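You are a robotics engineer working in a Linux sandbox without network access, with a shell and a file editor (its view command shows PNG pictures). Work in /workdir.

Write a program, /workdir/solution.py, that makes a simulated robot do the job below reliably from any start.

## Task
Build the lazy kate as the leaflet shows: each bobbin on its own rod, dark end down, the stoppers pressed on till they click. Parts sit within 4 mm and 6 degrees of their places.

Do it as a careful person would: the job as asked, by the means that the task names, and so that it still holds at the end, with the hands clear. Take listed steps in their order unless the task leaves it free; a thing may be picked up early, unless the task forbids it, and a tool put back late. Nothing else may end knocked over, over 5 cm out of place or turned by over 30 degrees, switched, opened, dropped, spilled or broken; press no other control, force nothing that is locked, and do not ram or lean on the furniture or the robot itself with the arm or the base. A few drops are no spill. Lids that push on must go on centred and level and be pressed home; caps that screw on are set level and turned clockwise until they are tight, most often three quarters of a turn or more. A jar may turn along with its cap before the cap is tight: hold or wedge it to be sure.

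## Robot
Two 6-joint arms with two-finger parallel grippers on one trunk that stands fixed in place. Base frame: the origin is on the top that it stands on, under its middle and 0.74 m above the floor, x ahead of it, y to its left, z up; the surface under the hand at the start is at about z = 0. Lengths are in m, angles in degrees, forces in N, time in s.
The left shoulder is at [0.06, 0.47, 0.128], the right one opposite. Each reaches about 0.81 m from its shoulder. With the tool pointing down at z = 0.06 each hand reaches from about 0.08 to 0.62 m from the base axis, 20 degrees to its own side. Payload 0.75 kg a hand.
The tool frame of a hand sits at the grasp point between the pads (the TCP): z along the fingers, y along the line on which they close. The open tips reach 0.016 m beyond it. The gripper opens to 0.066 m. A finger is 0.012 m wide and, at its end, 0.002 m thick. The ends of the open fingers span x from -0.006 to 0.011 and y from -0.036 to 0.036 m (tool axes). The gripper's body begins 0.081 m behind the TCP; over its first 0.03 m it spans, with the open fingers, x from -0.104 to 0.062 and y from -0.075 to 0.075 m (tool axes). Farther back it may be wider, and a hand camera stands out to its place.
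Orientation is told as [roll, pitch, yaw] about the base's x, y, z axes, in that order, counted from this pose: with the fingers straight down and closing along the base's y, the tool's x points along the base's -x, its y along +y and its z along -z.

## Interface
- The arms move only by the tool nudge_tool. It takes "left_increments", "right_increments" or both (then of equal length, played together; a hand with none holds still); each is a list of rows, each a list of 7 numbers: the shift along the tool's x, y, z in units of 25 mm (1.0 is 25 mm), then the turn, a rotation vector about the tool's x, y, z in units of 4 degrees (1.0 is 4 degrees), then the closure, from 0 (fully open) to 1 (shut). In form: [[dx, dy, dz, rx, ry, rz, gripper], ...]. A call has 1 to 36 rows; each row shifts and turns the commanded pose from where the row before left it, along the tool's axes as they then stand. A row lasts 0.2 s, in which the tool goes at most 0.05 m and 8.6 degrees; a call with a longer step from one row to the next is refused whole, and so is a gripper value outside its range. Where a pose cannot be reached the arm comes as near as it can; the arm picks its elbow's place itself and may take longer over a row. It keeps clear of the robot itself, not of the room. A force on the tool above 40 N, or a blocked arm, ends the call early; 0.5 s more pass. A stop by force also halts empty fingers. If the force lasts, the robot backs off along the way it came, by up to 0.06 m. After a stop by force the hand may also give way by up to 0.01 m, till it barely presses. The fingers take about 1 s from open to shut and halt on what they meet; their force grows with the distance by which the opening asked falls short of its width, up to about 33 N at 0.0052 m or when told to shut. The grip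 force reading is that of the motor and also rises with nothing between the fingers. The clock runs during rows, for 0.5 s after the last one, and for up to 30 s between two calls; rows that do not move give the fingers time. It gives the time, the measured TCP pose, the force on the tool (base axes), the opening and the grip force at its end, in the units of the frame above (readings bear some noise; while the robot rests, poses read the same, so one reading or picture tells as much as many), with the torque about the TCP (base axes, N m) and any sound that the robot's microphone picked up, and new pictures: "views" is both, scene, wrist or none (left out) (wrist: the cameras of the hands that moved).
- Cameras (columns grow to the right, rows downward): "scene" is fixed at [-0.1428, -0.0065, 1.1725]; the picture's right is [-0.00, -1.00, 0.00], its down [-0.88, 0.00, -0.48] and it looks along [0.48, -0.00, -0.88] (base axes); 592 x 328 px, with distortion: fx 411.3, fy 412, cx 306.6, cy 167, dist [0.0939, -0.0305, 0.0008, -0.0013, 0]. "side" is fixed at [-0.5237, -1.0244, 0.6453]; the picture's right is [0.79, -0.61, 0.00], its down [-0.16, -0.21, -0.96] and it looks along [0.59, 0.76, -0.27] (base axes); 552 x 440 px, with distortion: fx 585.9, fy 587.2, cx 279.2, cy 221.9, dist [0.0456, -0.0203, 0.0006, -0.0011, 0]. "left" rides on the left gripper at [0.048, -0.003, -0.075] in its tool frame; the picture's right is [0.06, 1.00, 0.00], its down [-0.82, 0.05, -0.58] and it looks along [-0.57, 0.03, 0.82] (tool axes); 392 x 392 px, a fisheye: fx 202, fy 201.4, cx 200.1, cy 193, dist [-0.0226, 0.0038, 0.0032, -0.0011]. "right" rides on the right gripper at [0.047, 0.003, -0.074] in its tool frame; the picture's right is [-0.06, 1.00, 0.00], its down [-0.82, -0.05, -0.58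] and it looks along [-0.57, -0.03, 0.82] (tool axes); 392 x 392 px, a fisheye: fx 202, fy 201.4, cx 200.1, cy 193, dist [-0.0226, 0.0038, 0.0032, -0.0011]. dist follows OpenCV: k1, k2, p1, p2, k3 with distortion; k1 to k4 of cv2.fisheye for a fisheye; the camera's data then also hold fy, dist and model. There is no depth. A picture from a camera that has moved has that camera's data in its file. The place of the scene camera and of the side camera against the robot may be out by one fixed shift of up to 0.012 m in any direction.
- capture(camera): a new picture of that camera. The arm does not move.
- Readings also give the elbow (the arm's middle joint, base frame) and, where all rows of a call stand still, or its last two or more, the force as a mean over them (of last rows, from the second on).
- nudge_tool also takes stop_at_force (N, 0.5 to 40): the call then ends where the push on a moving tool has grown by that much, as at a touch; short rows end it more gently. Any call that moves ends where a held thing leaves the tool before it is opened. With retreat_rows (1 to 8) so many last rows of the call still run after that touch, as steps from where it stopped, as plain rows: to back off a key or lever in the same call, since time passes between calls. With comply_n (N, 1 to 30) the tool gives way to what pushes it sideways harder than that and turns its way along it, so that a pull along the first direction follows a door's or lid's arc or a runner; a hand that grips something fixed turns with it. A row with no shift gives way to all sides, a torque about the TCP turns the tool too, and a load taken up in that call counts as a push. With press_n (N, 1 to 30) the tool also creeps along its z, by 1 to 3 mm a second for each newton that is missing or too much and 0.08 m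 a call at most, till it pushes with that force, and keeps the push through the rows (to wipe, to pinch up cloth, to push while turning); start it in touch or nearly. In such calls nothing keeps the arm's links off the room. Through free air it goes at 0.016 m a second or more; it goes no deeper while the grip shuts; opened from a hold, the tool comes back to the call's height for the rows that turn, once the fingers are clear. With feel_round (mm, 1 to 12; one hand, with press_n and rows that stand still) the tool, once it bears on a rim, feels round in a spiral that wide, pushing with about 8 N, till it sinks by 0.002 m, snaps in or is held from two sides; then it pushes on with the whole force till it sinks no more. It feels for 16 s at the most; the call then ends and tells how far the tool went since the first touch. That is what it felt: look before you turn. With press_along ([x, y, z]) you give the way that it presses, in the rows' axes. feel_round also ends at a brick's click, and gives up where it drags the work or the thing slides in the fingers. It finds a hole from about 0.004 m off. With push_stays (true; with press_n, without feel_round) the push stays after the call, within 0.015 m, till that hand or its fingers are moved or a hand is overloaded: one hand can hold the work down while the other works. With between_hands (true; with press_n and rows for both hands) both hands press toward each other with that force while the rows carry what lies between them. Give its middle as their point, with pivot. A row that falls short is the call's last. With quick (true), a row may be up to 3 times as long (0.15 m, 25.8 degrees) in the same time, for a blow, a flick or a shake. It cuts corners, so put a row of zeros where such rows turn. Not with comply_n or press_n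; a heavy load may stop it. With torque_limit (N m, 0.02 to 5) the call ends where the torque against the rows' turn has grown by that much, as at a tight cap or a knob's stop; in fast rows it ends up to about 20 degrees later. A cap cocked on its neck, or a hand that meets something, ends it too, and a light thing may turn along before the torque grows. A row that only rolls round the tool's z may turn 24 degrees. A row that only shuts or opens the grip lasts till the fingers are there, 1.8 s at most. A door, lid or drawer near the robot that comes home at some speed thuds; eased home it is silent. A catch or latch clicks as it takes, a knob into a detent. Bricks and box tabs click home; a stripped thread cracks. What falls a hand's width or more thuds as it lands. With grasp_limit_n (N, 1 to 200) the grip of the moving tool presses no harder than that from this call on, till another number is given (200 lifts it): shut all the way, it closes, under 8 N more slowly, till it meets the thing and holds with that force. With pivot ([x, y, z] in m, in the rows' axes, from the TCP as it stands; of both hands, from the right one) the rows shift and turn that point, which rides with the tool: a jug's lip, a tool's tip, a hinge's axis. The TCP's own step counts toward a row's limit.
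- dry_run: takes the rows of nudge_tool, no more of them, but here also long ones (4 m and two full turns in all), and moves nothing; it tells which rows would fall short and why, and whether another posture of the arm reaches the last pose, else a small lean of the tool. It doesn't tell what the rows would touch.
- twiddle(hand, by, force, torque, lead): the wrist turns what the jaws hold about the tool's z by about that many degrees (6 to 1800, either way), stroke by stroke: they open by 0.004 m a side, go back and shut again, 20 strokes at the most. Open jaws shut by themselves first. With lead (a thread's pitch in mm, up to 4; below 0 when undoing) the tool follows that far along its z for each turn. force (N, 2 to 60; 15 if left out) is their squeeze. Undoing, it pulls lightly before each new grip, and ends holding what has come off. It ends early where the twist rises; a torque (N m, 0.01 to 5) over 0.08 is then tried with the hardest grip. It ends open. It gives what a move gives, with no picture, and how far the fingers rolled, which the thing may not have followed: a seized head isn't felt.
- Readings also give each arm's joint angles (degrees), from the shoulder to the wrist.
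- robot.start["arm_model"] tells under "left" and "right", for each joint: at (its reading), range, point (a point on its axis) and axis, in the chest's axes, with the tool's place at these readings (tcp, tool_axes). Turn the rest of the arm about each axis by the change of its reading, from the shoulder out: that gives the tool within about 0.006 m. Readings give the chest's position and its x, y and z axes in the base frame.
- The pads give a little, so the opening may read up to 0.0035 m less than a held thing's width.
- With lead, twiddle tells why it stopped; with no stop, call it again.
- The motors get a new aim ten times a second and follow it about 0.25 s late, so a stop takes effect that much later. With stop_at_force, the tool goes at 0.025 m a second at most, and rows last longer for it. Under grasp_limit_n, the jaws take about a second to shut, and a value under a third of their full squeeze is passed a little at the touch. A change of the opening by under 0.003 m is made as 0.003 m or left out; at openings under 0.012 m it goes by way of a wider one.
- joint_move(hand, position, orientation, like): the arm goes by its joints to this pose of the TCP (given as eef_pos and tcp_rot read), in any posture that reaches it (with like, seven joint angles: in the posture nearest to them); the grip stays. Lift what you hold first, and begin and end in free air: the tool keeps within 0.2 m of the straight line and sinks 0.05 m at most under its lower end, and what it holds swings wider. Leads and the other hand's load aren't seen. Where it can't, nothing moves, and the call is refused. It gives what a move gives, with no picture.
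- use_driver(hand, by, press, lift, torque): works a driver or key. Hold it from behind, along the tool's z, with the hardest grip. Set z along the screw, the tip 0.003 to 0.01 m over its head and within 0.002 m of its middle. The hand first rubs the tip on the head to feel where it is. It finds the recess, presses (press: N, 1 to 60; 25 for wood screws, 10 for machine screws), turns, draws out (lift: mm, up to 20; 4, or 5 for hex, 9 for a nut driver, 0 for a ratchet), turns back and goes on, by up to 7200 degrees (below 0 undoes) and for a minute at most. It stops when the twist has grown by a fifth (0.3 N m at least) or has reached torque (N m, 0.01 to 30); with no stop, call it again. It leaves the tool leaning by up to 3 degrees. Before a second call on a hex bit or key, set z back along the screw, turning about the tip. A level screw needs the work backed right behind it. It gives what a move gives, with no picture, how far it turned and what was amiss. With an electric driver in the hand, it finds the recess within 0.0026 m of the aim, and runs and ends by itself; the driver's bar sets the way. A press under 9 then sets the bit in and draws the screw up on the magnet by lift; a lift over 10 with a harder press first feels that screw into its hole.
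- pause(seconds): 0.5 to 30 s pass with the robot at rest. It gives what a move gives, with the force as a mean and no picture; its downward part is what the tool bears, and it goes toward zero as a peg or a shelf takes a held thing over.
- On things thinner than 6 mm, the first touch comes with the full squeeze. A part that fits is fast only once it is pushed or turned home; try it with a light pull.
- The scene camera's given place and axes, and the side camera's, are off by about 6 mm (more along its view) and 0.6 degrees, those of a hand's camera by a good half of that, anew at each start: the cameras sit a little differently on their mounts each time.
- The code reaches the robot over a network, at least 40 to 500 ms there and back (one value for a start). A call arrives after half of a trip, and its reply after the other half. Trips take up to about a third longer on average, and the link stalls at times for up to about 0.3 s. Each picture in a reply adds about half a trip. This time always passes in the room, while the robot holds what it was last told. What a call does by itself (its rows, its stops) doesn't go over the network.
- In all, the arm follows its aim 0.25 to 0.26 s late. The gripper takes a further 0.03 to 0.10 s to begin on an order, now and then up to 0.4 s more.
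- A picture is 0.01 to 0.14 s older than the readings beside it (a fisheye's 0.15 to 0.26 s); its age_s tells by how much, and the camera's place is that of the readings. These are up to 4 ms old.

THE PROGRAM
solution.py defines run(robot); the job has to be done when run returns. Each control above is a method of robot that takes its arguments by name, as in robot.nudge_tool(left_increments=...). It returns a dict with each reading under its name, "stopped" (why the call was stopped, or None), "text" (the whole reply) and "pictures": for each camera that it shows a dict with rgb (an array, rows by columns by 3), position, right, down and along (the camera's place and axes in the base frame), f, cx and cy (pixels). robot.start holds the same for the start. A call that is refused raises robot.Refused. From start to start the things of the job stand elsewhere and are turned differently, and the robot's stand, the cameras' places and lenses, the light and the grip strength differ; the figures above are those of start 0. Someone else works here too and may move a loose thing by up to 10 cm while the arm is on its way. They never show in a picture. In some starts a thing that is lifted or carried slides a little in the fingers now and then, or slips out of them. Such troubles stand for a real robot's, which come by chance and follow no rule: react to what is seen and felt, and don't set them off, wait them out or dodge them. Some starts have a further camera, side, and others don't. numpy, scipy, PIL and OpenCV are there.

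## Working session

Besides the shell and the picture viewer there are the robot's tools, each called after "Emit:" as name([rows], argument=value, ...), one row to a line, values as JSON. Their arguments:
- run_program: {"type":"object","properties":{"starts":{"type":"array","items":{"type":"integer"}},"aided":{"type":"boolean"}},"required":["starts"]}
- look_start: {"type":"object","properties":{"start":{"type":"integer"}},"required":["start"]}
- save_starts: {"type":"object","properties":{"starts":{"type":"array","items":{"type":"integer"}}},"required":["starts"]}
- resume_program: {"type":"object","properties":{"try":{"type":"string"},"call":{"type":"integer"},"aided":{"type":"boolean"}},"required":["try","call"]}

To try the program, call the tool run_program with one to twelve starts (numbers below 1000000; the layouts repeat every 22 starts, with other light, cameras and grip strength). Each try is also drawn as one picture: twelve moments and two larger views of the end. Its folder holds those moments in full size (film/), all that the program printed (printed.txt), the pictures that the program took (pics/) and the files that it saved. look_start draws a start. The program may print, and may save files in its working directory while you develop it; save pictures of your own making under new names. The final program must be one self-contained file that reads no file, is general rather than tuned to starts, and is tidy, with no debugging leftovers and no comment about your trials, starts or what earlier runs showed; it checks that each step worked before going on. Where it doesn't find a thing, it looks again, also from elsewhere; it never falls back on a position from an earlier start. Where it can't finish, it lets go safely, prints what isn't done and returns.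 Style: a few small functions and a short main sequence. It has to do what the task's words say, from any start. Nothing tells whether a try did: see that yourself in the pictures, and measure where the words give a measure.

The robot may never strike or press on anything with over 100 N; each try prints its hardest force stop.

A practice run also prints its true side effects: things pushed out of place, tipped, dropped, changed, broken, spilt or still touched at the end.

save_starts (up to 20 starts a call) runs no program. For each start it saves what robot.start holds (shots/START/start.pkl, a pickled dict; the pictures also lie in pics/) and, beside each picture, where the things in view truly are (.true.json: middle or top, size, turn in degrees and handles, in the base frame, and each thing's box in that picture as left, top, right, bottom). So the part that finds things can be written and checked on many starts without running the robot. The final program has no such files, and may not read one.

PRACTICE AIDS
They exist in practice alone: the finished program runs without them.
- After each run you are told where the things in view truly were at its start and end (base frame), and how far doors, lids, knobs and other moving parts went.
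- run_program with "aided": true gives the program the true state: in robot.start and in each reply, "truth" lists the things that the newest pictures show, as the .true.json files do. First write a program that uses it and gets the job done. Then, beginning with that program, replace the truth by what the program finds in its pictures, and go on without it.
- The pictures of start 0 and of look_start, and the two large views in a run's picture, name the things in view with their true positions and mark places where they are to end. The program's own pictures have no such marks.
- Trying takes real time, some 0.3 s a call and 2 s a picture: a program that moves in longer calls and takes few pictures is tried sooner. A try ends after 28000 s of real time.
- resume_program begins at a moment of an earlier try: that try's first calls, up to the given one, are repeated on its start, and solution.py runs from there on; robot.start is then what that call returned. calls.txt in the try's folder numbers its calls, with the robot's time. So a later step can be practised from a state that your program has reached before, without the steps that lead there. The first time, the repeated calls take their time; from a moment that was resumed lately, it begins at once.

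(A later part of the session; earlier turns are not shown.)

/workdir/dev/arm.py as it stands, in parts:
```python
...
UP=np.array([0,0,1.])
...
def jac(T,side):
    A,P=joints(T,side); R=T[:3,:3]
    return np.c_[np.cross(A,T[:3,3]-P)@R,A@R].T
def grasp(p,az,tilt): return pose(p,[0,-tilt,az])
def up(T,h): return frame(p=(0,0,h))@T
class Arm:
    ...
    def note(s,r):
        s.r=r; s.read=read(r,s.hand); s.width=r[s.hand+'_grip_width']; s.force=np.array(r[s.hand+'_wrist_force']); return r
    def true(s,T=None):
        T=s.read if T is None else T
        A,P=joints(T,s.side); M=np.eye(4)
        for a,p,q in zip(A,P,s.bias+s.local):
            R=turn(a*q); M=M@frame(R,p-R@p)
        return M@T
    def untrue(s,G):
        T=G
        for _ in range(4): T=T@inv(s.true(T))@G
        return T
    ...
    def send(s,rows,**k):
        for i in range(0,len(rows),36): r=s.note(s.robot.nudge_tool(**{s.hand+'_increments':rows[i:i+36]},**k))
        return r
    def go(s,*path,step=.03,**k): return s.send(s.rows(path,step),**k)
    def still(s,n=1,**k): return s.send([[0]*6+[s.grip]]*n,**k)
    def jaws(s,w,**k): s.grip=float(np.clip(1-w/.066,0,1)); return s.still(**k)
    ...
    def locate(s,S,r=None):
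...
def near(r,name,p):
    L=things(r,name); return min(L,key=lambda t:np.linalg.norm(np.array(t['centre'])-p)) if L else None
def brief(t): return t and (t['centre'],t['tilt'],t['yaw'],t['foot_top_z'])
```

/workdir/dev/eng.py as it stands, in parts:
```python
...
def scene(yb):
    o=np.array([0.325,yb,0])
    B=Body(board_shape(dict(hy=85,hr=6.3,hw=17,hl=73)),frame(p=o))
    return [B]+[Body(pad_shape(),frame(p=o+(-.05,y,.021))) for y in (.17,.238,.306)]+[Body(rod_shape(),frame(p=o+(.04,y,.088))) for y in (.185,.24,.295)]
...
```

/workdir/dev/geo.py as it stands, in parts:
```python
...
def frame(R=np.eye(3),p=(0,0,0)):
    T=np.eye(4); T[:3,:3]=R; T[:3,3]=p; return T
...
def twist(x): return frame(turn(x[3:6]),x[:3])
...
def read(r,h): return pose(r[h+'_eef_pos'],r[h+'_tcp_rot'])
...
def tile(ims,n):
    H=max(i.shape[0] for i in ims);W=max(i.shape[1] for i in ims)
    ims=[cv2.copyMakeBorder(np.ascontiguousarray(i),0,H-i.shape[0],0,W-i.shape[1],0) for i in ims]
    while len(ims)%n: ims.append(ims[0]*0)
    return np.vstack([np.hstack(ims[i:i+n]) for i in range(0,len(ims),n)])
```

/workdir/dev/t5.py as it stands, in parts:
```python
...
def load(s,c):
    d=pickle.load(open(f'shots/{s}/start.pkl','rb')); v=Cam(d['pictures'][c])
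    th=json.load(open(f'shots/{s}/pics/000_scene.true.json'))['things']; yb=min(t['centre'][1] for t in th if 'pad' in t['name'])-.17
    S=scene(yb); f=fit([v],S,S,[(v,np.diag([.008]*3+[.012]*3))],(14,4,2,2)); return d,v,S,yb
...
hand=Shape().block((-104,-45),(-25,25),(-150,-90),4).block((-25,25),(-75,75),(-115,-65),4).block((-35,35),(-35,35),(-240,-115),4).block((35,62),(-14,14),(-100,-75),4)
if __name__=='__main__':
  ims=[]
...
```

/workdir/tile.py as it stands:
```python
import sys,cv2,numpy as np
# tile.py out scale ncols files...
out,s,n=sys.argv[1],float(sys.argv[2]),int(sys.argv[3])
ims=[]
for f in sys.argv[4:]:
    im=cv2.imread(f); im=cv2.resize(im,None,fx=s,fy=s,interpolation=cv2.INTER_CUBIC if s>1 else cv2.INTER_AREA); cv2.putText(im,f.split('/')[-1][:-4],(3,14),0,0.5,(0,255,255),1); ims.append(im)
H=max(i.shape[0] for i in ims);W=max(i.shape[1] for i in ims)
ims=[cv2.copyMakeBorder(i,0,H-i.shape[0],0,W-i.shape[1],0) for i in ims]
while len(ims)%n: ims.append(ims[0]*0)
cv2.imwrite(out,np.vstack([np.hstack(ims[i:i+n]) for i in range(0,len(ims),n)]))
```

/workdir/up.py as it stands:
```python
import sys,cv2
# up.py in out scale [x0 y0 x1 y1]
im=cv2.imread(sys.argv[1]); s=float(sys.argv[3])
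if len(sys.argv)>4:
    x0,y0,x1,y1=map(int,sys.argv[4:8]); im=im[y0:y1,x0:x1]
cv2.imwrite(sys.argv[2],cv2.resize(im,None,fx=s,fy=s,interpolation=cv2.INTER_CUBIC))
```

Emit:
run_program(starts=[1], aided=true)

```text
start 1: the program ran to its end; ended at 48 s after 40 calls; force stops 0; side effects: none; picture: runs/008_start1/film.png
truly, at the start (base frame, m): steel rod middle [0.365, 0.255, 0.088], turned -90.0 degrees; felt brake pad middle [0.275, 0.24, 0.021], turned -90.0 degrees; spinning bobbin middle [0.336, -0.258, 0.059], turned 51.0 degrees; steel rod middle [0.365, 0.31, 0.088], turned -90.0 degrees; felt brake pad middle [0.275, 0.308, 0.021], turned -90.0 degrees; spinning bobbin middle [0.223, -0.082, 0.059], turned 11.0 degrees; steel rod middle [0.365, 0.365, 0.088], turned -90.0 degrees; felt brake pad middle [0.275, 0.376, 0.021], turned -90.0 degrees; spinning bobbin middle [0.421, -0.085, 0.059], turned 88.0 degrees; wooden stopper middle [0.134, 0.159, 0.013], turned 68.0 degrees; wooden stopper middle [0.146, 0.035, 0.013], turned -14.0 degrees; wooden stopper middle [0.3, -0.106, 0.022], turned 107.0 degrees; napkin basket middle [0.32, -0.56, 0.025], turned -90.0 degrees; yellow t-shirt middle [0.324, 0.734, 0.039], its own corners (two of the hem, then the upper outer ends) [[0.265, 0.728, 0.006], [0.306, 0.733, 0.005], [0.361, 0.636, 0.005], [0.278, 0.81, 0.005]], the middle of its top edge [0.417, 0.727, 0.005], 20% lying open; shirt basket middle [0.32, 0.732, 0.025], turned -90.0 degrees; snap tube middle [0.77, 0.515, 0.326], turned -153.0 degrees
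truly, at the end (base frame, m): steel rod middle [0.134, 0.014, 0.005], turned 1.0 degrees; felt brake pad middle [0.275, 0.24, 0.021], turned -90.0 degrees; spinning bobbin middle [0.336, -0.258, 0.059], turned 51.0 degrees; steel rod middle [0.365, 0.31, 0.088], turned -90.0 degrees; felt brake pad middle [0.275, 0.308, 0.021], turned -90.0 degrees; spinning bobbin middle [0.223, -0.083, 0.059], turned 12.0 degrees; steel rod middle [0.365, 0.365, 0.088], turned -90.0 degrees; felt brake pad middle [0.275, 0.376, 0.021], turned -90.0 degrees; spinning bobbin middle [0.421, -0.085, 0.059], turned 88.0 degrees; wooden stopper middle [0.134, 0.159, 0.013], turned 68.0 degrees; wooden stopper middle [0.119, 0.035, 0.013], turned -25.0 degrees; wooden stopper middle [0.3, -0.106, 0.022], turned 107.0 degrees; lazy kate base middle [0.325, 0.07, 0.024], turned -90.0 degrees; lazy kate board middle [0.325, 0.07, 0.016], turned -90.0 degrees; leaflet middle [0.52, 0.07, 0.473], turned -91.0 degrees; napkin basket middle [0.32, -0.56, 0.025], turned -90.0 degrees
truly, parts that move: label printer lid turns from 0 (shut) to 100 (open) degrees: -0 at the start, -0 to -0 on the way, -0 at the end
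 [0.0, 1.0, 0.0], [0.0, 0.0, 1.0]]
([0.365, 0.254, 0.088], 0, -90.0, [0.013, 0.163])
[ 1.9 -0.5 -3.4] 0.0068 ([0.365, 0.253, 0.141], 1, -90.0, [0.066, 0.217])
hover [ 1.7 -0.5  6.1] ([0.328, -0.017, 0.132], 2, -111.0, [0.056, 0.207]) 157 0.76740795
hover [-1.   2.1 -6. ] ([0.326, -0.014, 0.12], 2, -111.0, [0.044, 0.195]) 168 0.7097714
hover [-2.5  2.  -5.6] ([0.324, -0.014, 0.12], 1, -111.0, [0.045, 0.195]) 169 0.70488244
hover [-1.8  0.2  0. ] ([0.325, -0.016, 0.126], 1, -111.0, [0.05, 0.201]) 165 0.7097205
hover [-1.8 -0.3  0.1] ([0.325, -0.016, 0.126], 2, -111.0, [0.05, 0.201]) 164 0.7120063
down [332.7  -9.3 164. ] [ 0.4 -1.9  0.1] ([0.324, -0.016, 0.121], 2, -112.0, [0.046, 0.196]) None []
down [333.   -9.2 160.9] [ 0.8 -0.7  1.8] ([0.324, -0.016, 0.118], 2, -112.0, [0.043, 0.193]) None []
down [333.1  -9.1 156.8] [-0.2 -1.2  2.9] ([0.324, -0.016, 0.114], 2, -112.0, [0.039, 0.189]) None []
down [334.1 -10.5 157.3] [ 1.4 -0.8  8. ] ([0.325, -0.018, 0.114], 1, -112.0, [0.039, 0.189]) None []
down [335.2 -11.4 157. ] [ 0.1 -0.7 10.7] ([0.326, -0.018, 0.114], 0, -113.0, [0.039, 0.189]) None []
down [336.  -12.6 157.2] [ 2.  -1.3 13.5] ([0.326, -0.019, 0.114], 1, -113.0, [0.039, 0.189]) None []
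down [336.7 -13.7 156.9] [ 1.4 -1.5 14. ] ([0.327, -0.02, 0.114], 1, -114.0, [0.039, 0.189]) None []
down [337.5 -15.1 156.9] [ 1.2 -2.4 17.7] ([0.327, -0.021, 0.114], 2, -115.0, [0.039, 0.189]) None []
down [338.8 -15.9 156.8] [ 0.4 -0.5 18.4] ([0.328, -0.022, 0.114], 3, -115.0, [0.039, 0.189]) None []
down [340.  -16.1 156.4] [ 0.8 -1.7 22.2] ([0.328, -0.022, 0.114], 3, -115.0, [0.039, 0.189]) None []
time: 44.4
left_eef_pos: [0.34, -0.0161, 0.1564]
left_tcp_rot: [-0.9, -40.8, -40.2]
left_wrist_force: [0.8, -1.7, 22.2]
left_wrist_torque: [0.17, 0.08, 0.04]
left_grip_width: 0.0068
left_gripper_force: 32.7
left_joint angles: [65.5, 18.5, 0.0, 88.1, -25.6, 38.0, 40.3]
left_elbow: [0.123, 0.3318, 0.3939]
right_eef_pos: [0.2702, -0.1817, 0.248]
right_tcp_rot: [-0.6, -29.5, 65.1]
right_wrist_force: [0.1, -0.2, 0.0]
right_wrist_torque: [-0.02, 0.02, 0.01]
right_grip_width: 0.066
right_gripper_force: 0.0
right_joint angles: [50.2, -18.6, 0.0, 110.5, 7.8, 59.6, -17.0]
right_elbow: [0.0352, -0.4999, 0.431]
left joints allow a turn about the tool's z of: [210.0, -130.0]
chest position: [0.0, 0.0001, 0.1279]
chest axes: [[1.0, 0.0, 0.0002], [0.0, 1.0, 0.0], [-0.0002, 0.0, 1.0]]
([0.25, 0.03, 0.033], 106, -80.0, [0.006, 0.06])
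([0.134, 0.014, 0.005], 91, 1.0, [-0.003, 0.013])
```

```bash
cd /workdir; P=runs/008_start1/pics; ls $P | grep png | tr '\n' ' '; head -12 runs/008_start1/printed.txt; cat runs/008_start1/calls.txt | cut -c1-150
```

```text
000_left.png 000_right.png 000_scene.png 000_side.png 002_left.png 005_right.png 007_left.png 009_left.png 012_left.png 014_left.png 016_left.png 016_scene.png 017_left.png 017_scene.png 019_left.png 022_left.png 024_left.png 026_left.png 029_left.png 031_right.png 032_left.png 033_left.png 035_left.png 036_left.png 037_left.png 038_left.png 039_left.png 040_left.png 042_left.png 043_left.png 044_right.png 045_left.png 046_left.png 046_scene.png 951 0.6893214 [-2.  -1.   0.5  1.6 -1.4 -2.8]
625 0.6327085 [ 0.3  0.6 -0.4 -1.8  1.5  1.8]
pre [0.1 4.9 2.2] 457 0.659521
at [-0.2  1.7 -0.2] 352 0.5816246
at [-0.1  2.5 -3.6] 359 0.5847021
at [ 0.5 -0.  -0.9] 346 0.5897775
time: 18.1
left_eef_pos: [0.3716, 0.2609, 0.1314]
left_tcp_rot: [1.5, -35.7, -20.4]
left_wrist_force: [-0.5, 1.0, -0.1]
left_mean force: [-0.69, 0.52, -0.43]
left_wrist_torque: [0.01, -0.07, -0.01]
1 2.3 s nudge_tool
2 3.1 s nudge_tool
3 6.4 s nudge_tool
4 7.2 s nudge_tool
5 8.9 s nudge_tool
6 9.7 s nudge_tool
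7 10.9 s nudge_tool
8 11.8 s nudge_tool
9 12.9 s nudge_tool
10 13.8 s nudge_tool
11 14.8 s nudge_tool
12 15.7 s nudge_tool
13 16.7 s nudge_tool
14 18.1 s nudge_tool
15 20.3 s nudge_tool
16 24.8 s nudge_tool
17 25.6 s nudge_tool
18 26.6 s nudge_tool
19 27.4 s nudge_tool
20 28.4 s nudge_tool
21 29.2 s nudge_tool
22 30.2 s nudge_tool
23 31.1 s nudge_tool
24 32.0 s nudge_tool
25 32.9 s nudge_tool
26 33.9 s nudge_tool
27 34.7 s nudge_tool
28 35.7 s nudge_tool
29 36.7 s nudge_tool
30 37.6 s nudge_tool
31 38.5 s nudge_tool
32 39.5 s nudge_tool
33 40.4 s nudge_tool
34 41.4 s nudge_tool
35 42.3 s nudge_tool
36 43.5 s nudge_tool
37 44.4 s nudge_tool
38 45.3 s nudge_tool
39 46.7 s nudge_tool
40 48.1 s nudge_tool
```

```bash
cd /workdir; P=runs/008_start1/pics; python3 tile.py v/a.png 2 2 $P/016_left.png $P/029_left.png $P/031_right.png $P/035_left.png
```

```text
(no output)
```

View /workdir/v/a.png

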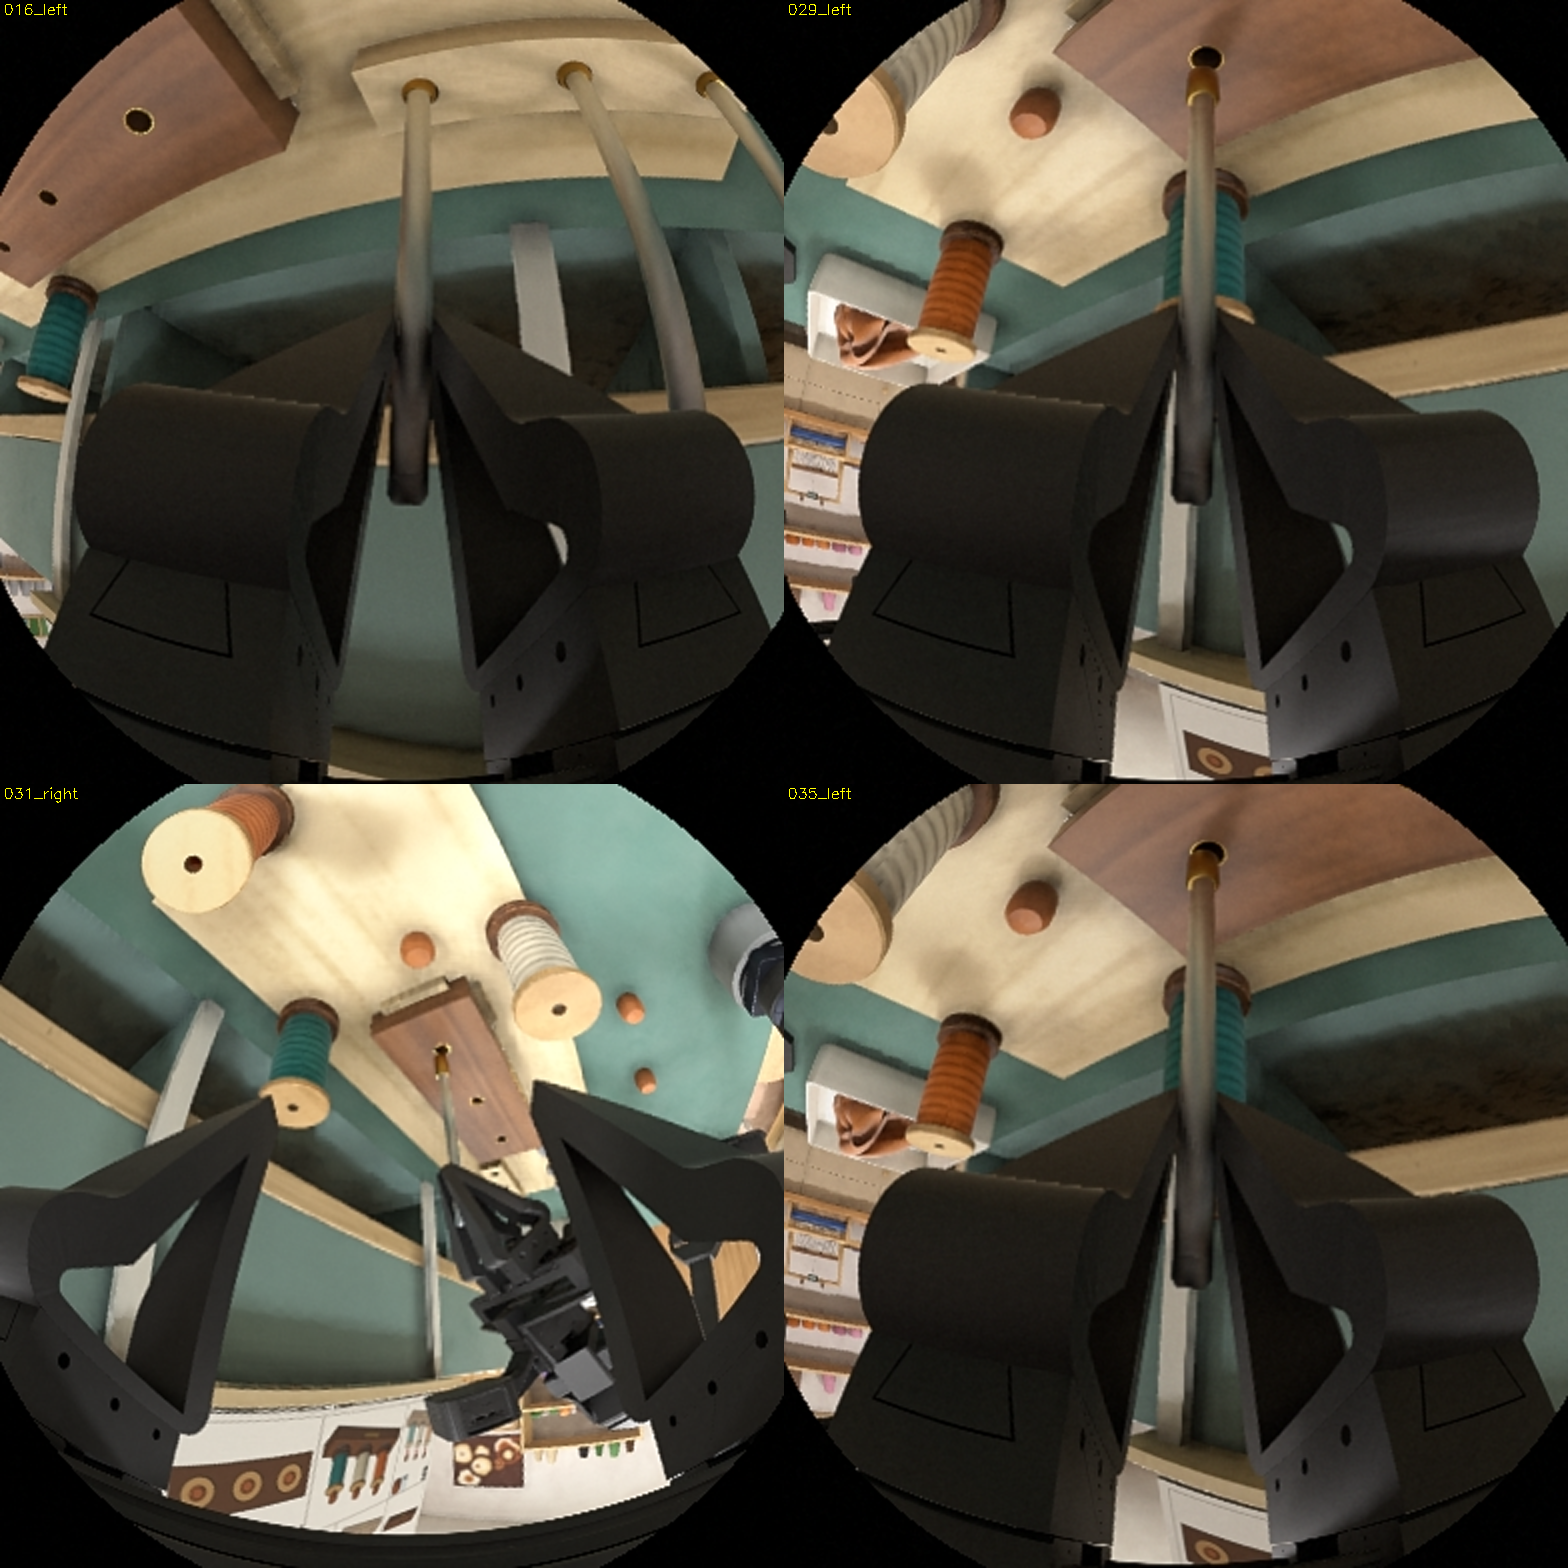

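```bash
cd /workdir; P=runs/008_start1/pics; python3 up.py $P/019_left.png v/1.png 8 180 0 245 80;  python3 up.py $P/029_left.png v/2.png 8 180 0 245 80; python3 up.py $P/031_right.png v/3.png 8 190 110 255 190; python3 tile.py v/a.png 1 3 v/1.png v/2.png v/3.png
```

```text
(no output)
```

View /workdir/v/a.png

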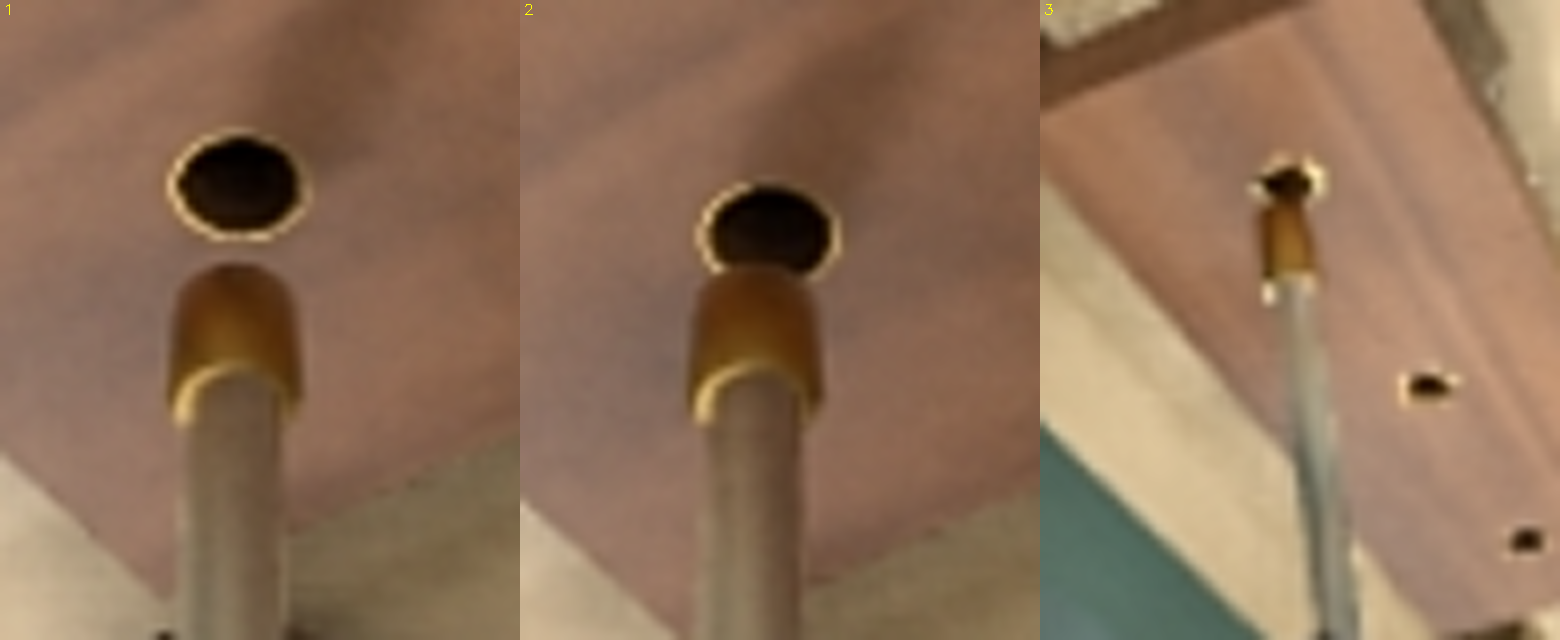

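```bash
cd /workdir; cat >> dev/arm.py <<'EOF'
import re
def said(r): return [l for l in r['text'].split('\n') if not re.match(r'(left|right)_|time|chest|(left|right) joints',l)]
def down(A): return [float(x) for x in A.aim.T@-UP]
EOF
cat > solution.py <<'EOF'
import sys; sys.path.insert(0,'/workdir/dev')
from arm import *
def run(robot):
    yb=min(t['centre'][1] for t in robot.start['truth'] if 'pad' in t['name'])-.17
    S=scene(yb); L=Arm(robot,'left'); R=Arm(robot,'right')
    L.go(grasp([.27,yb+.2,.25],-25,25)); L.locate(S)
    R.go(grasp([.27,yb-.25,.25],65,30)); R.locate(S)
    for k,(ry,hy,off) in enumerate([(.185,-.085,(0,0)),(.24,0,(.002,.002)),(.295,.085,(-.003,0))]):
        p=np.array([.365,yb+ry,.135]); G=grasp(p,-15,38)@frame(p=(-.003,0,0))
        L.grip=.4
        P=G@frame(p=(0,0,-.05))
        L.go(up(P,.06),P); L.locate(S)
        L.go(G)
        for i in range(2): L.locate(S); L.go(G)
        r=L.jaws(0)
        r=L.go(up(L.true(),.06),step=.01,views='wrist'); print(L.force,L.width,brief(near(r,'rod',p)))
        H=np.array([.325,yb+hy,.039])
        G=grasp(H+(0,0,.122+.012),-30,38)@frame(p=(-.003,0,0))
        L.go(up(L.true(),.13),up(G,.15),G)
        for i in range(3):
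            L.locate(S); t=near(L.r,'rod',H); print('hover',(L.true()-G)[:3,3]*1e3,brief(t),L.f['n'],L.f['match'])
            e=H+(*off,.075+.006)-t['centre']
            L.go(frame(p=e)@L.true())
        R.locate(S)
        r=L.still(3,views='wrist',press_n=8,feel_round=5,press_along=down(L)); print('feel',r['time'],L.read[:3,3]*1e3,L.force,brief(near(r,'rod',H)),r['stopped'],said(r))
        for n in (8,15,25):
            r=L.still(10,views='wrist',press_n=n,press_along=down(L)); print('press',r['time'],L.read[:3,3]*1e3,L.force,brief(near(r,'rod',H)),r['stopped'],said(r))
        r=L.still(2,views='wrist'); print('still',L.read[:3,3]*1e3,L.force)
        R.locate(S)
        r=L.jaws(.04,views='wrist'); print(L.read[:3,3]*1e3,brief(near(r,'rod',H)))
        r=L.go(L.true()@frame(p=(0,0,-.06)),views='wrist'); print(brief(near(r,'rod',H)))
        L.go(up(L.true(),.06))
EOF
```

```text
(no output)
```

Emit:
run_program(starts=[1], aided=true)

```text
start 1: the program ran to its end; ended at 174 s after 82 calls; force stops 0; side effects: none; picture: runs/009_start1/film.png
truly, at the start (base frame, m): steel rod middle [0.365, 0.255, 0.088], turned -90.0 degrees; felt brake pad middle [0.275, 0.24, 0.021], turned -90.0 degrees; spinning bobbin middle [0.336, -0.258, 0.059], turned 51.0 degrees; steel rod middle [0.365, 0.31, 0.088], turned -90.0 degrees; felt brake pad middle [0.275, 0.308, 0.021], turned -90.0 degrees; spinning bobbin middle [0.223, -0.082, 0.059], turned 11.0 degrees; steel rod middle [0.365, 0.365, 0.088], turned -90.0 degrees; felt brake pad middle [0.275, 0.376, 0.021], turned -90.0 degrees; spinning bobbin middle [0.421, -0.085, 0.059], turned 88.0 degrees; wooden stopper middle [0.134, 0.159, 0.013], turned 68.0 degrees; wooden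 stopper middle [0.146, 0.035, 0.013], turned -14.0 degrees; wooden stopper middle [0.3, -0.106, 0.022], turned 107.0 degrees; napkin basket middle [0.32, -0.56, 0.025], turned -90.0 degrees; yellow t-shirt middle [0.324, 0.734, 0.039], its own corners (two of the hem, then the upper outer ends) [[0.265, 0.728, 0.006], [0.306, 0.733, 0.005], [0.361, 0.636, 0.005], [0.278, 0.81, 0.005]], the middle of its top edge [0.417, 0.727, 0.005], 20% lying open; shirt basket middle [0.32, 0.732, 0.025], turned -90.0 degrees; snap tube middle [0.77, 0.515, 0.326], turned -153.0 degrees
truly, at the end (base frame, m): steel rod middle [0.336, -0.095, 0.033], turned 173.0 degrees; felt brake pad middle [0.275, 0.24, 0.021], turned -90.0 degrees; spinning bobbin middle [0.336, -0.258, 0.059], turned 51.0 degrees; steel rod middle [0.41, 0.039, 0.027], turned 9.0 degrees; felt brake pad middle [0.275, 0.308, 0.021], turned -90.0 degrees; spinning bobbin middle [0.223, -0.082, 0.059], turned 11.0 degrees; steel rod middle [0.147, 0.01, 0.005], turned 28.0 degrees; felt brake pad middle [0.275, 0.376, 0.021], turned -90.0 degrees; spinning bobbin middle [0.421, -0.085, 0.059], turned 88.0 degrees; wooden stopper middle [0.134, 0.159, 0.013], turned 68.0 degrees; wooden stopper middle [0.122, 0.022, 0.013], turned 5.0 degrees; wooden stopper middle [0.3, -0.106, 0.022], turned 107.0 degrees; lazy kate base middle [0.325, 0.07, 0.024], turned -90.0 degrees; lazy kate board middle [0.325, 0.07, 0.016], turned -90.0 degrees; leaflet middle [0.52, 0.07, 0.473], turned -91.0 degrees; napkin basket middle [0.32, -0.56, 0.025], turned -90.0 degrees
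truly, parts that move: label printer lid turns from 0 (shut) to 100 (open) degrees: -0 at the start, -0 to -0 on the way, -0 at the end
.5 [338.1 -13.5 153.3] [0.3 3.1 9.2] ([0.328, -0.02, 0.114], 2, -104.0, [0.039, 0.189]) None []
press 53.3 [339.2 -16.6 153.2] [ 1.1 -1.3 16.5] ([0.329, -0.023, 0.114], 4, -105.0, [0.039, 0.19]) None []
press 56.0 [342.5 -20.5 152. ] [ 2.6 -2.1 26.5] ([0.331, -0.026, 0.114], 7, -108.0, [0.039, 0.189]) None []
still [342.6 -20.6 152. ] [ 2.4 -2.  26. ]
[332.4 -15.2 114. ] ([0.336, -0.094, 0.033], 106, 173.0, [0.004, 0.062])
([0.336, -0.094, 0.033], 106, 173.0, [0.004, 0.062])
[ 1.7 -0.2 -3.3] 0.0068 ([0.365, 0.309, 0.142], 0, -90.0, [0.067, 0.217])
hover [ 1.3 -2.5  7.4] ([0.33, 0.066, 0.135], 1, -105.0, [0.06, 0.21]) 225 0.75247675
hover [ -1.9   2.9 -11.1] ([0.326, 0.072, 0.117], 1, -105.0, [0.041, 0.192]) 241 0.7246574
hover [ -1.9   2.8 -11.3] ([0.326, 0.072, 0.116], 1, -105.0, [0.041, 0.192]) 243 0.73954517
feel 103.8 [343.9  77.9 153.7] [-0.7  2.6  8.7] ([0.334, 0.069, 0.114], 4, -101.0, [0.039, 0.189]) None ['the left tool went since the first touch: [0.0079, -0.0006, -0.0022]']
press 106.5 [343.4  77.5 153.6] [-1.5  1.1  8.6] ([0.334, 0.069, 0.114], 3, -101.0, [0.039, 0.189]) None []
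press 109.2 [345.3  74.3 153.3] [ 0.6 -0.5 15.8] ([0.335, 0.067, 0.114], 5, -103.0, [0.039, 0.189]) None []
press 112.0 [350.1  72.1 145.1] [ 1.8 -0.6 21.6] ([0.338, 0.064, 0.114], 8, -105.0, [0.039, 0.189]) None []
still [350.1  72.2 144.7] [ 1.5 -0.2 21.1]
[343.9  78.4 114.7] ([0.409, 0.036, 0.028], 108, -16.0, [-0.002, 0.057])
([0.409, 0.036, 0.027], 109, -8.0, [-0.003, 0.058])
[ 0.9 -0.2 -3.7] 0.0068 ([0.366, 0.366, 0.143], 1, -90.0, [0.068, 0.218])
hover [-0.1 -6.4  4.2] ([0.327, 0.148, 0.131], 2, -106.0, [0.056, 0.206]) 349 0.62731695
hover [ -5.    1.  -13.1] ([0.322, 0.156, 0.114], 1, -105.0, [0.039, 0.189]) 377 0.61330724
hover [ -5.9   2.1 -12.7] ([0.321, 0.158, 0.115], 1, -105.0, [0.039, 0.19]) 383 0.6234658
feel 159.9 [336.8 156.7 152.8] [-0.5  2.1  7.3] ([0.327, 0.15, 0.114], 2, -105.0, [0.039, 0.189]) None ['the left tool went since the first touch: [0.0053, -0.0017, -0.0025]']
press 162.7 [336.5 156.  152.7] [-1.2  1.5  9.9] ([0.327, 0.149, 0.114], 2, -105.0, [0.039, 0.189]) None []
press 165.4 [339.1 151.9 152.9] [ 0.1 -0.8 15.7] ([0.329, 0.146, 0.114], 4, -106.0, [0.039, 0.19]) None []
press 168.2 [342.2 146.8 149.7] [-0.1 -0.7 26.4] ([0.33, 0.142, 0.114], 7, -107.0, [0.038, 0.189]) None []
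still [342.3 146.6 149.6] [ 0.4 -0.4 27.7]
[335.6 156.3 118. ] ([0.306, 0.074, 0.044], 91, -156.0, [0.035, 0.053])
([0.41, 0.039, 0.027], 109, 9.0, [-0.004, 0.058])
```

```bash
cd /workdir; cat runs/009_start1/printed.txt | head -22
```

```text
[ 1.2 -0.4 -3.4] 0.0068 ([0.365, 0.254, 0.141], 0, -90.0, [0.066, 0.216])
hover [-0.6 -5.4 -2.8] ([0.327, -0.022, 0.125], 2, -106.0, [0.05, 0.2]) 152 0.79975396
hover [ -2.2   0.6 -14.6] ([0.324, -0.015, 0.114], 1, -105.0, [0.039, 0.189]) 169 0.7632076
hover [ -1.9   1.7 -14.9] ([0.325, -0.014, 0.114], 1, -106.0, [0.039, 0.189]) 169 0.7890011
feel 47.8 [338.3 -13.1 153.4] [-0.8  4.1  9. ] ([0.328, -0.02, 0.114], 2, -104.0, [0.039, 0.189]) None ['the left tool went since the first touch: [0.0023, -0.0049, -0.0021]']
press 50.5 [338.1 -13.5 153.3] [0.3 3.1 9.2] ([0.328, -0.02, 0.114], 2, -104.0, [0.039, 0.189]) None []
press 53.3 [339.2 -16.6 153.2] [ 1.1 -1.3 16.5] ([0.329, -0.023, 0.114], 4, -105.0, [0.039, 0.19]) None []
press 56.0 [342.5 -20.5 152. ] [ 2.6 -2.1 26.5] ([0.331, -0.026, 0.114], 7, -108.0, [0.039, 0.189]) None []
still [342.6 -20.6 152. ] [ 2.4 -2.  26. ]
[332.4 -15.2 114. ] ([0.336, -0.094, 0.033], 106, 173.0, [0.004, 0.062])
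([0.336, -0.094, 0.033], 106, 173.0, [0.004, 0.062])
[ 1.7 -0.2 -3.3] 0.0068 ([0.365, 0.309, 0.142], 0, -90.0, [0.067, 0.217])
hover [ 1.3 -2.5  7.4] ([0.33, 0.066, 0.135], 1, -105.0, [0.06, 0.21]) 225 0.75247675
hover [ -1.9   2.9 -11.1] ([0.326, 0.072, 0.117], 1, -105.0, [0.041, 0.192]) 241 0.7246574
hover [ -1.9   2.8 -11.3] ([0.326, 0.072, 0.116], 1, -105.0, [0.041, 0.192]) 243 0.73954517
feel 103.8 [343.9  77.9 153.7] [-0.7  2.6  8.7] ([0.334, 0.069, 0.114], 4, -101.0, [0.039, 0.189]) None ['the left tool went since the first touch: [0.0079, -0.0006, -0.0022]']
press 106.5 [343.4  77.5 153.6] [-1.5  1.1  8.6] ([0.334, 0.069, 0.114], 3, -101.0, [0.039, 0.189]) None []
press 109.2 [345.3  74.3 153.3] [ 0.6 -0.5 15.8] ([0.335, 0.067, 0.114], 5, -103.0, [0.039, 0.189]) None []
press 112.0 [350.1  72.1 145.1] [ 1.8 -0.6 21.6] ([0.338, 0.064, 0.114], 8, -105.0, [0.039, 0.189]) None []
still [350.1  72.2 144.7] [ 1.5 -0.2 21.1]
[343.9  78.4 114.7] ([0.409, 0.036, 0.028], 108, -16.0, [-0.002, 0.057])
([0.409, 0.036, 0.027], 109, -8.0, [-0.003, 0.058])
```

```bash
cd /workdir; cat >> dev/arm.py <<'EOF'
LOG=[]
def snap(tag,*arms,**extra):
    r=arms[0].robot.nudge_tool(**{a.hand+'_increments':[[0]*6+[a.grip]] for a in arms},views='wrist')
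    for a in arms: a.note(r)
    LOG.append(dict(tag=tag,r=r,true={a.hand:a.true() for a in arms},mount={a.hand:a.mount for a in arms},**extra)); return r
def save(): pickle.dump(LOG,open('log.pkl','wb'))
def backoff(A,k=1):
    T=A.read; J=jac(T,A.side); dq=np.linalg.solve(J,np.r_[T[:3,:3].T@UP*.02,0,0,0])
    dq=np.sign(dq)*np.maximum(np.abs(dq),np.radians([1.2,2,2,2.5,2.5,2.5])*k)
    return twist(J@dq)
def settle(A,shift,k=1,**kw):
    T=A.true(); G=frame(p=shift)@T
    rows=A.rows([T@backoff(A,k)])
    keep=A.read; A.read=A.untrue(T@backoff(A,k)); rows+=[[0]*6+[A.grip]]+A.rows([G],step=.01); A.read=keep
    return A.send(rows,**kw)
EOF
cat > solution.py <<'EOF'
import sys; sys.path.insert(0,'/workdir/dev')
from arm import *
def pick(A,S,G,w):
    A.grip=1-w/.066; P=G@frame(p=(0,0,-.06))
    A.go(up(P,.08),P); A.locate(S); snap('pre',A); A.go(G)
    for i in range(2): A.locate(S); A.go(G)
    snap('at',A); A.jaws(0); snap('shut',A); print('width',A.width)
    A.go(up(A.true(),.05),step=.01); snap('lifted',A)
def run(robot):
    rng=np.random.default_rng(0)
    yb=min(t['centre'][1] for t in robot.start['truth'] if 'pad' in t['name'])-.17
    S=scene(yb); L=Arm(robot,'left'); R=Arm(robot,'right')
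    L.go(grasp([.22,yb+.2,.25],-25,25)); L.locate(S)
    R.go(grasp([.27,yb-.22,.22],65,35)); R.locate(S)
    p=np.array([.365,yb+.185,.072]); pick(L,S,grasp(p,-5,45)@frame(p=(-.003,0,0)),.03)
    H=np.array([.325,yb-.085,.039])
    G=grasp(H+(0,0,.059+.025),-35,45)@frame(p=(-.003,0,0))
    L.go(up(L.true(),.10),up(G,.10),G); L.locate(S)
    for k in (1,.6):
      for i in range(8):
        d=rng.normal(size=3)*.0015*(i>0); a=L.read; settle(L,d,k); b=L.read; snap('rod',L,R,d=d,k=k); print(k,d*1e3,(b-a)[:3,3]*1e3-d*1e3,(L.read-b)[:3,3]*1e3)
    for i in range(4):
        d=np.array([0,0,-.003]); a=L.read; L.go(frame(p=d)@L.true()); snap('rod',L,R,d=d,k=0); print(d*1e3,(L.read-a)[:3,3]*1e3-d*1e3)
    L.go(up(L.true(),.05),grasp([.24,yb+.05,.10],-35,45)); snap('rodair',L,R)
    L.go(grasp([.20,yb+.13,.07],-35,45)); L.jaws(.066); L.go(up(L.true(),.1)); snap('rodfallen',L,R)
    p=np.array([.275,yb+.17,.028]); pick(L,S,grasp(p,-35,38)@frame(p=(-.003,0,-.008)),.06)
    L.go(up(L.true(),.06),grasp([.325,yb-.0,.17],-25,38)); snap('pad',L,R)
    L.go(grasp([.275,yb+.17,.12],-35,38),grasp([.275,yb+.17,.05],-35,38)); L.jaws(.06); L.go(up(L.true(),.1))
    p=np.array(near(robot.start,'stopper',np.array([.14,.03,0]))['centre']); pick(L,S,grasp(p+(0,0,.008),-70,30)@frame(p=(-.003,0,-.008)),.05)
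    L.go(up(L.true(),.1),grasp([.325,yb-.0,.19],-45,30)); snap('stopper',L,R)
    L.go(grasp([.325,yb-.0,.26],-45,60)); snap('stopper',L,R)
    L.go(grasp([.27,yb+.1,.2],-50,35))
    p=np.array(near(robot.start,'bobbin',np.array([.33,-.26,0]))['centre']); R.go(grasp([.25,-.33,.22],40,40)); pick(R,S,grasp(p+(0,0,.015),40,42)@frame(p=(-.003,0,-.004)),.066)
    R.go(up(R.true(),.13),grasp([.325,yb-.085,.24],50,42)); snap('bobbin',L,R)
    L.go(grasp([.27,yb+.05,.16],-60,45)); snap('bobbin',L,R)
    save()
EOF
```

```text
(no output)
```

Emit:
run_program(starts=[1], aided=true)

```text
start 1: the program ran to its end; ended at 159 s after 119 calls; force stops 0; side effects: kate knob1 is still touched; picture: runs/010_start1/film.png
truly, at the start (base frame, m): steel rod middle [0.365, 0.255, 0.088], turned -90.0 degrees; felt brake pad middle [0.275, 0.24, 0.021], turned -90.0 degrees; spinning bobbin middle [0.336, -0.258, 0.059], turned 51.0 degrees; steel rod middle [0.365, 0.31, 0.088], turned -90.0 degrees; felt brake pad middle [0.275, 0.308, 0.021], turned -90.0 degrees; spinning bobbin middle [0.223, -0.082, 0.059], turned 11.0 degrees; steel rod middle [0.365, 0.365, 0.088], turned -90.0 degrees; felt brake pad middle [0.275, 0.376, 0.021], turned -90.0 degrees; spinning bobbin middle [0.421, -0.085, 0.059], turned 88.0 degrees; wooden stopper middle [0.134, 0.159, 0.013], turned 68.0 degrees; wooden stopper middle [0.146, 0.035, 0.013], turned -14.0 degrees; wooden stopper middle [0.3, -0.106, 0.022], turned 107.0 degrees; napkin basket middle [0.32, -0.56, 0.025], turned -90.0 degrees; yellow t-shirt middle [0.324, 0.734, 0.039], its own corners (two of the hem, then the upper outer ends) [[0.265, 0.728, 0.006], [0.306, 0.733, 0.005], [0.361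, 0.636, 0.005], [0.278, 0.81, 0.005]], the middle of its top edge [0.417, 0.727, 0.005], 20% lying open; shirt basket middle [0.32, 0.732, 0.025], turned -90.0 degrees; snap tube middle [0.77, 0.515, 0.326], turned -153.0 degrees
truly, at the end (base frame, m): steel rod middle [0.213, 0.14, 0.014], turned -156.0 degrees; felt brake pad middle [0.307, 0.241, 0.013], turned 35.0 degrees; spinning bobbin middle [0.371, -0.209, 0.059], turned 60.0 degrees; steel rod middle [0.363, 0.311, 0.088], turned -90.0 degrees; felt brake pad middle [0.273, 0.308, 0.021], turned -90.0 degrees; spinning bobbin middle [0.222, -0.082, 0.059], turned 12.0 degrees; steel rod middle [0.362, 0.366, 0.088], turned -90.0 degrees; felt brake pad middle [0.272, 0.376, 0.021], turned -90.0 degrees; spinning bobbin middle [0.42, -0.084, 0.059], turned 88.0 degrees; wooden stopper middle [0.134, 0.159, 0.013], turned 68.0 degrees; wooden stopper middle [0.281, 0.116, 0.157], turned -4.0 degrees; wooden stopper middle [0.299, -0.106, 0.022], turned 107.0 degrees; lazy kate base middle [0.324, 0.07, 0.024], turned -90.0 degrees; lazy kate board middle [0.324, 0.07, 0.016], turned -90.0 degrees; leaflet middle [0.52, 0.07, 0.473], turned -91.0 degrees; label printer lid middle [0.762, -0.09, 0.225], turned to -0.0 degrees (shut 0.0, open 100.0)
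truly, parts that move: label printer lid turns from 0 (shut) to 100 (open) degrees: -0 at the start, -0 to -0 on the way, -0 at the end
width 0.0044
1 [ 0. -0.  0.] [ 1.8 -1.1  1.7] [-0.1  0.  -0.3]
1 [ 0.2 -0.8  0.5] [-2.7 -2.1  0.2] [ 0.   0.1 -0.3]
1 [ 2.   1.4 -1.1] [-0.6  0.3 -0.6] [ 0.1  0.1 -0.3]
1 [-1.9 -0.9  0.1] [2.6 2.5 0.3] [ 0.1  0.2 -1. ]
1 [-3.5 -0.3 -1.9] [-3.  -3.1  1.4] [-0.2  0.6 -0.5]
1 [-1.1 -0.8 -0.5] [2.7 1.2 0.1] [ 0.1  0.1 -0.5]
1 [ 0.6  1.6 -0.2] [-2.4 -1.3  0.5] [ 0.   0.1 -0.2]
1 [ 2.  -1.   0.5] [-0.6 -0.2 -0.3] [ 0.1  0.  -0.2]
0.6 [ 0.  0. -0.] [ 0.2 -1.2  0.9] [ 0.   0.1 -0.3]
0.6 [-1.4 -0.7  0.3] [-0.3  0.2 -0.5] [ 0.1  0.2 -0.3]
0.6 [-1.5 -0.3 -0.2] [ 2.6  2.6 -1.1] [ 0.   0.  -0.2]
0.6 [0.8 0.3 0.5] [-1.4 -2.   1.1] [ 0.   0.1 -0.3]
0.6 [-1.  -0.2  1.2] [-0.5 -0.4 -2.1] [ 0.1  0.1 -0.3]
0.6 [ 2.2 -1.9  2.3] [1.2 0.3 2.9] [ 0.   0.  -0.3]
0.6 [2.  1.2 0.4] [-1.2 -0.5 -0.5] [ 0.   0.1 -0.3]
0.6 [-0.5  2.2  2.9] [-0.   0.4 -6.1] [ 0.   0.1 -0.2]
[ 0.  0. -3.] [0.2 0.1 2.3]
[ 0.  0. -3.] [-0.2 -0.1  2.7]
[ 0.  0. -3.] [0.4 0.2 2.4]
[ 0.  0. -3.] [-0.6  0.3  0.8]
width 0.0306
width 0.0242
width 0.0
```

```bash
cd /workdir; cat > dev/lg.py <<'EOF'
import sys; sys.path.insert(0,'/workdir/dev')
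from arm import *
def sheet(run,idx,out,n=4,s=1):
    L=pickle.load(open(f'/workdir/runs/{run}/log.pkl','rb')); ims=[]
    for i in idx:
        for h,p in L[i]['r']['pictures'].items():
            im=cv2.resize(np.ascontiguousarray(p['rgb'][...,::-1]),None,fx=s,fy=s,interpolation=cv2.INTER_CUBIC); cv2.putText(im,f"{i} {L[i]['tag']} {h}",(3,14),0,.5,(0,255,255),1); ims.append(im)
    cv2.imwrite(out,tile(ims,n))
if __name__=='__main__':
    if len(sys.argv)==2:
        print([(i,e['tag']) for i,e in enumerate(pickle.load(open(f'/workdir/runs/{sys.argv[1]}/log.pkl','rb')))])
    else: sheet(sys.argv[1],eval(sys.argv[2]),'/workdir/v/a.png',*[eval(a) for a in sys.argv[3:]])
EOF
python3 dev/lg.py 010_start1; python3 dev/lg.py 010_start1 "[0,1,2,3,23,27,28,29,30,32,33,35,37,38,39,40]" 5 0.9
```

```text
[(0, 'pre'), (1, 'at'), (2, 'shut'), (3, 'lifted'), (4, 'rod'), (5, 'rod'), (6, 'rod'), (7, 'rod'), (8, 'rod'), (9, 'rod'), (10, 'rod'), (11, 'rod'), (12, 'rod'), (13, 'rod'), (14, 'rod'), (15, 'rod'), (16, 'rod'), (17, 'rod'), (18, 'rod'), (19, 'rod'), (20, 'rod'), (21, 'rod'), (22, 'rod'), (23, 'rod'), (24, 'rodair'), (25, 'rodfallen'), (26, 'pre'), (27, 'at'), (28, 'shut'), (29, 'lifted'), (30, 'pad'), (31, 'pre'), (32, 'at'), (33, 'shut'), (34, 'lifted'), (35, 'stopper'), (36, 'stopper'), (37, 'pre'), (38, 'at'), (39, 'shut'), (40, 'lifted'), (41, 'bobbin'), (42, 'bobbin')]
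```

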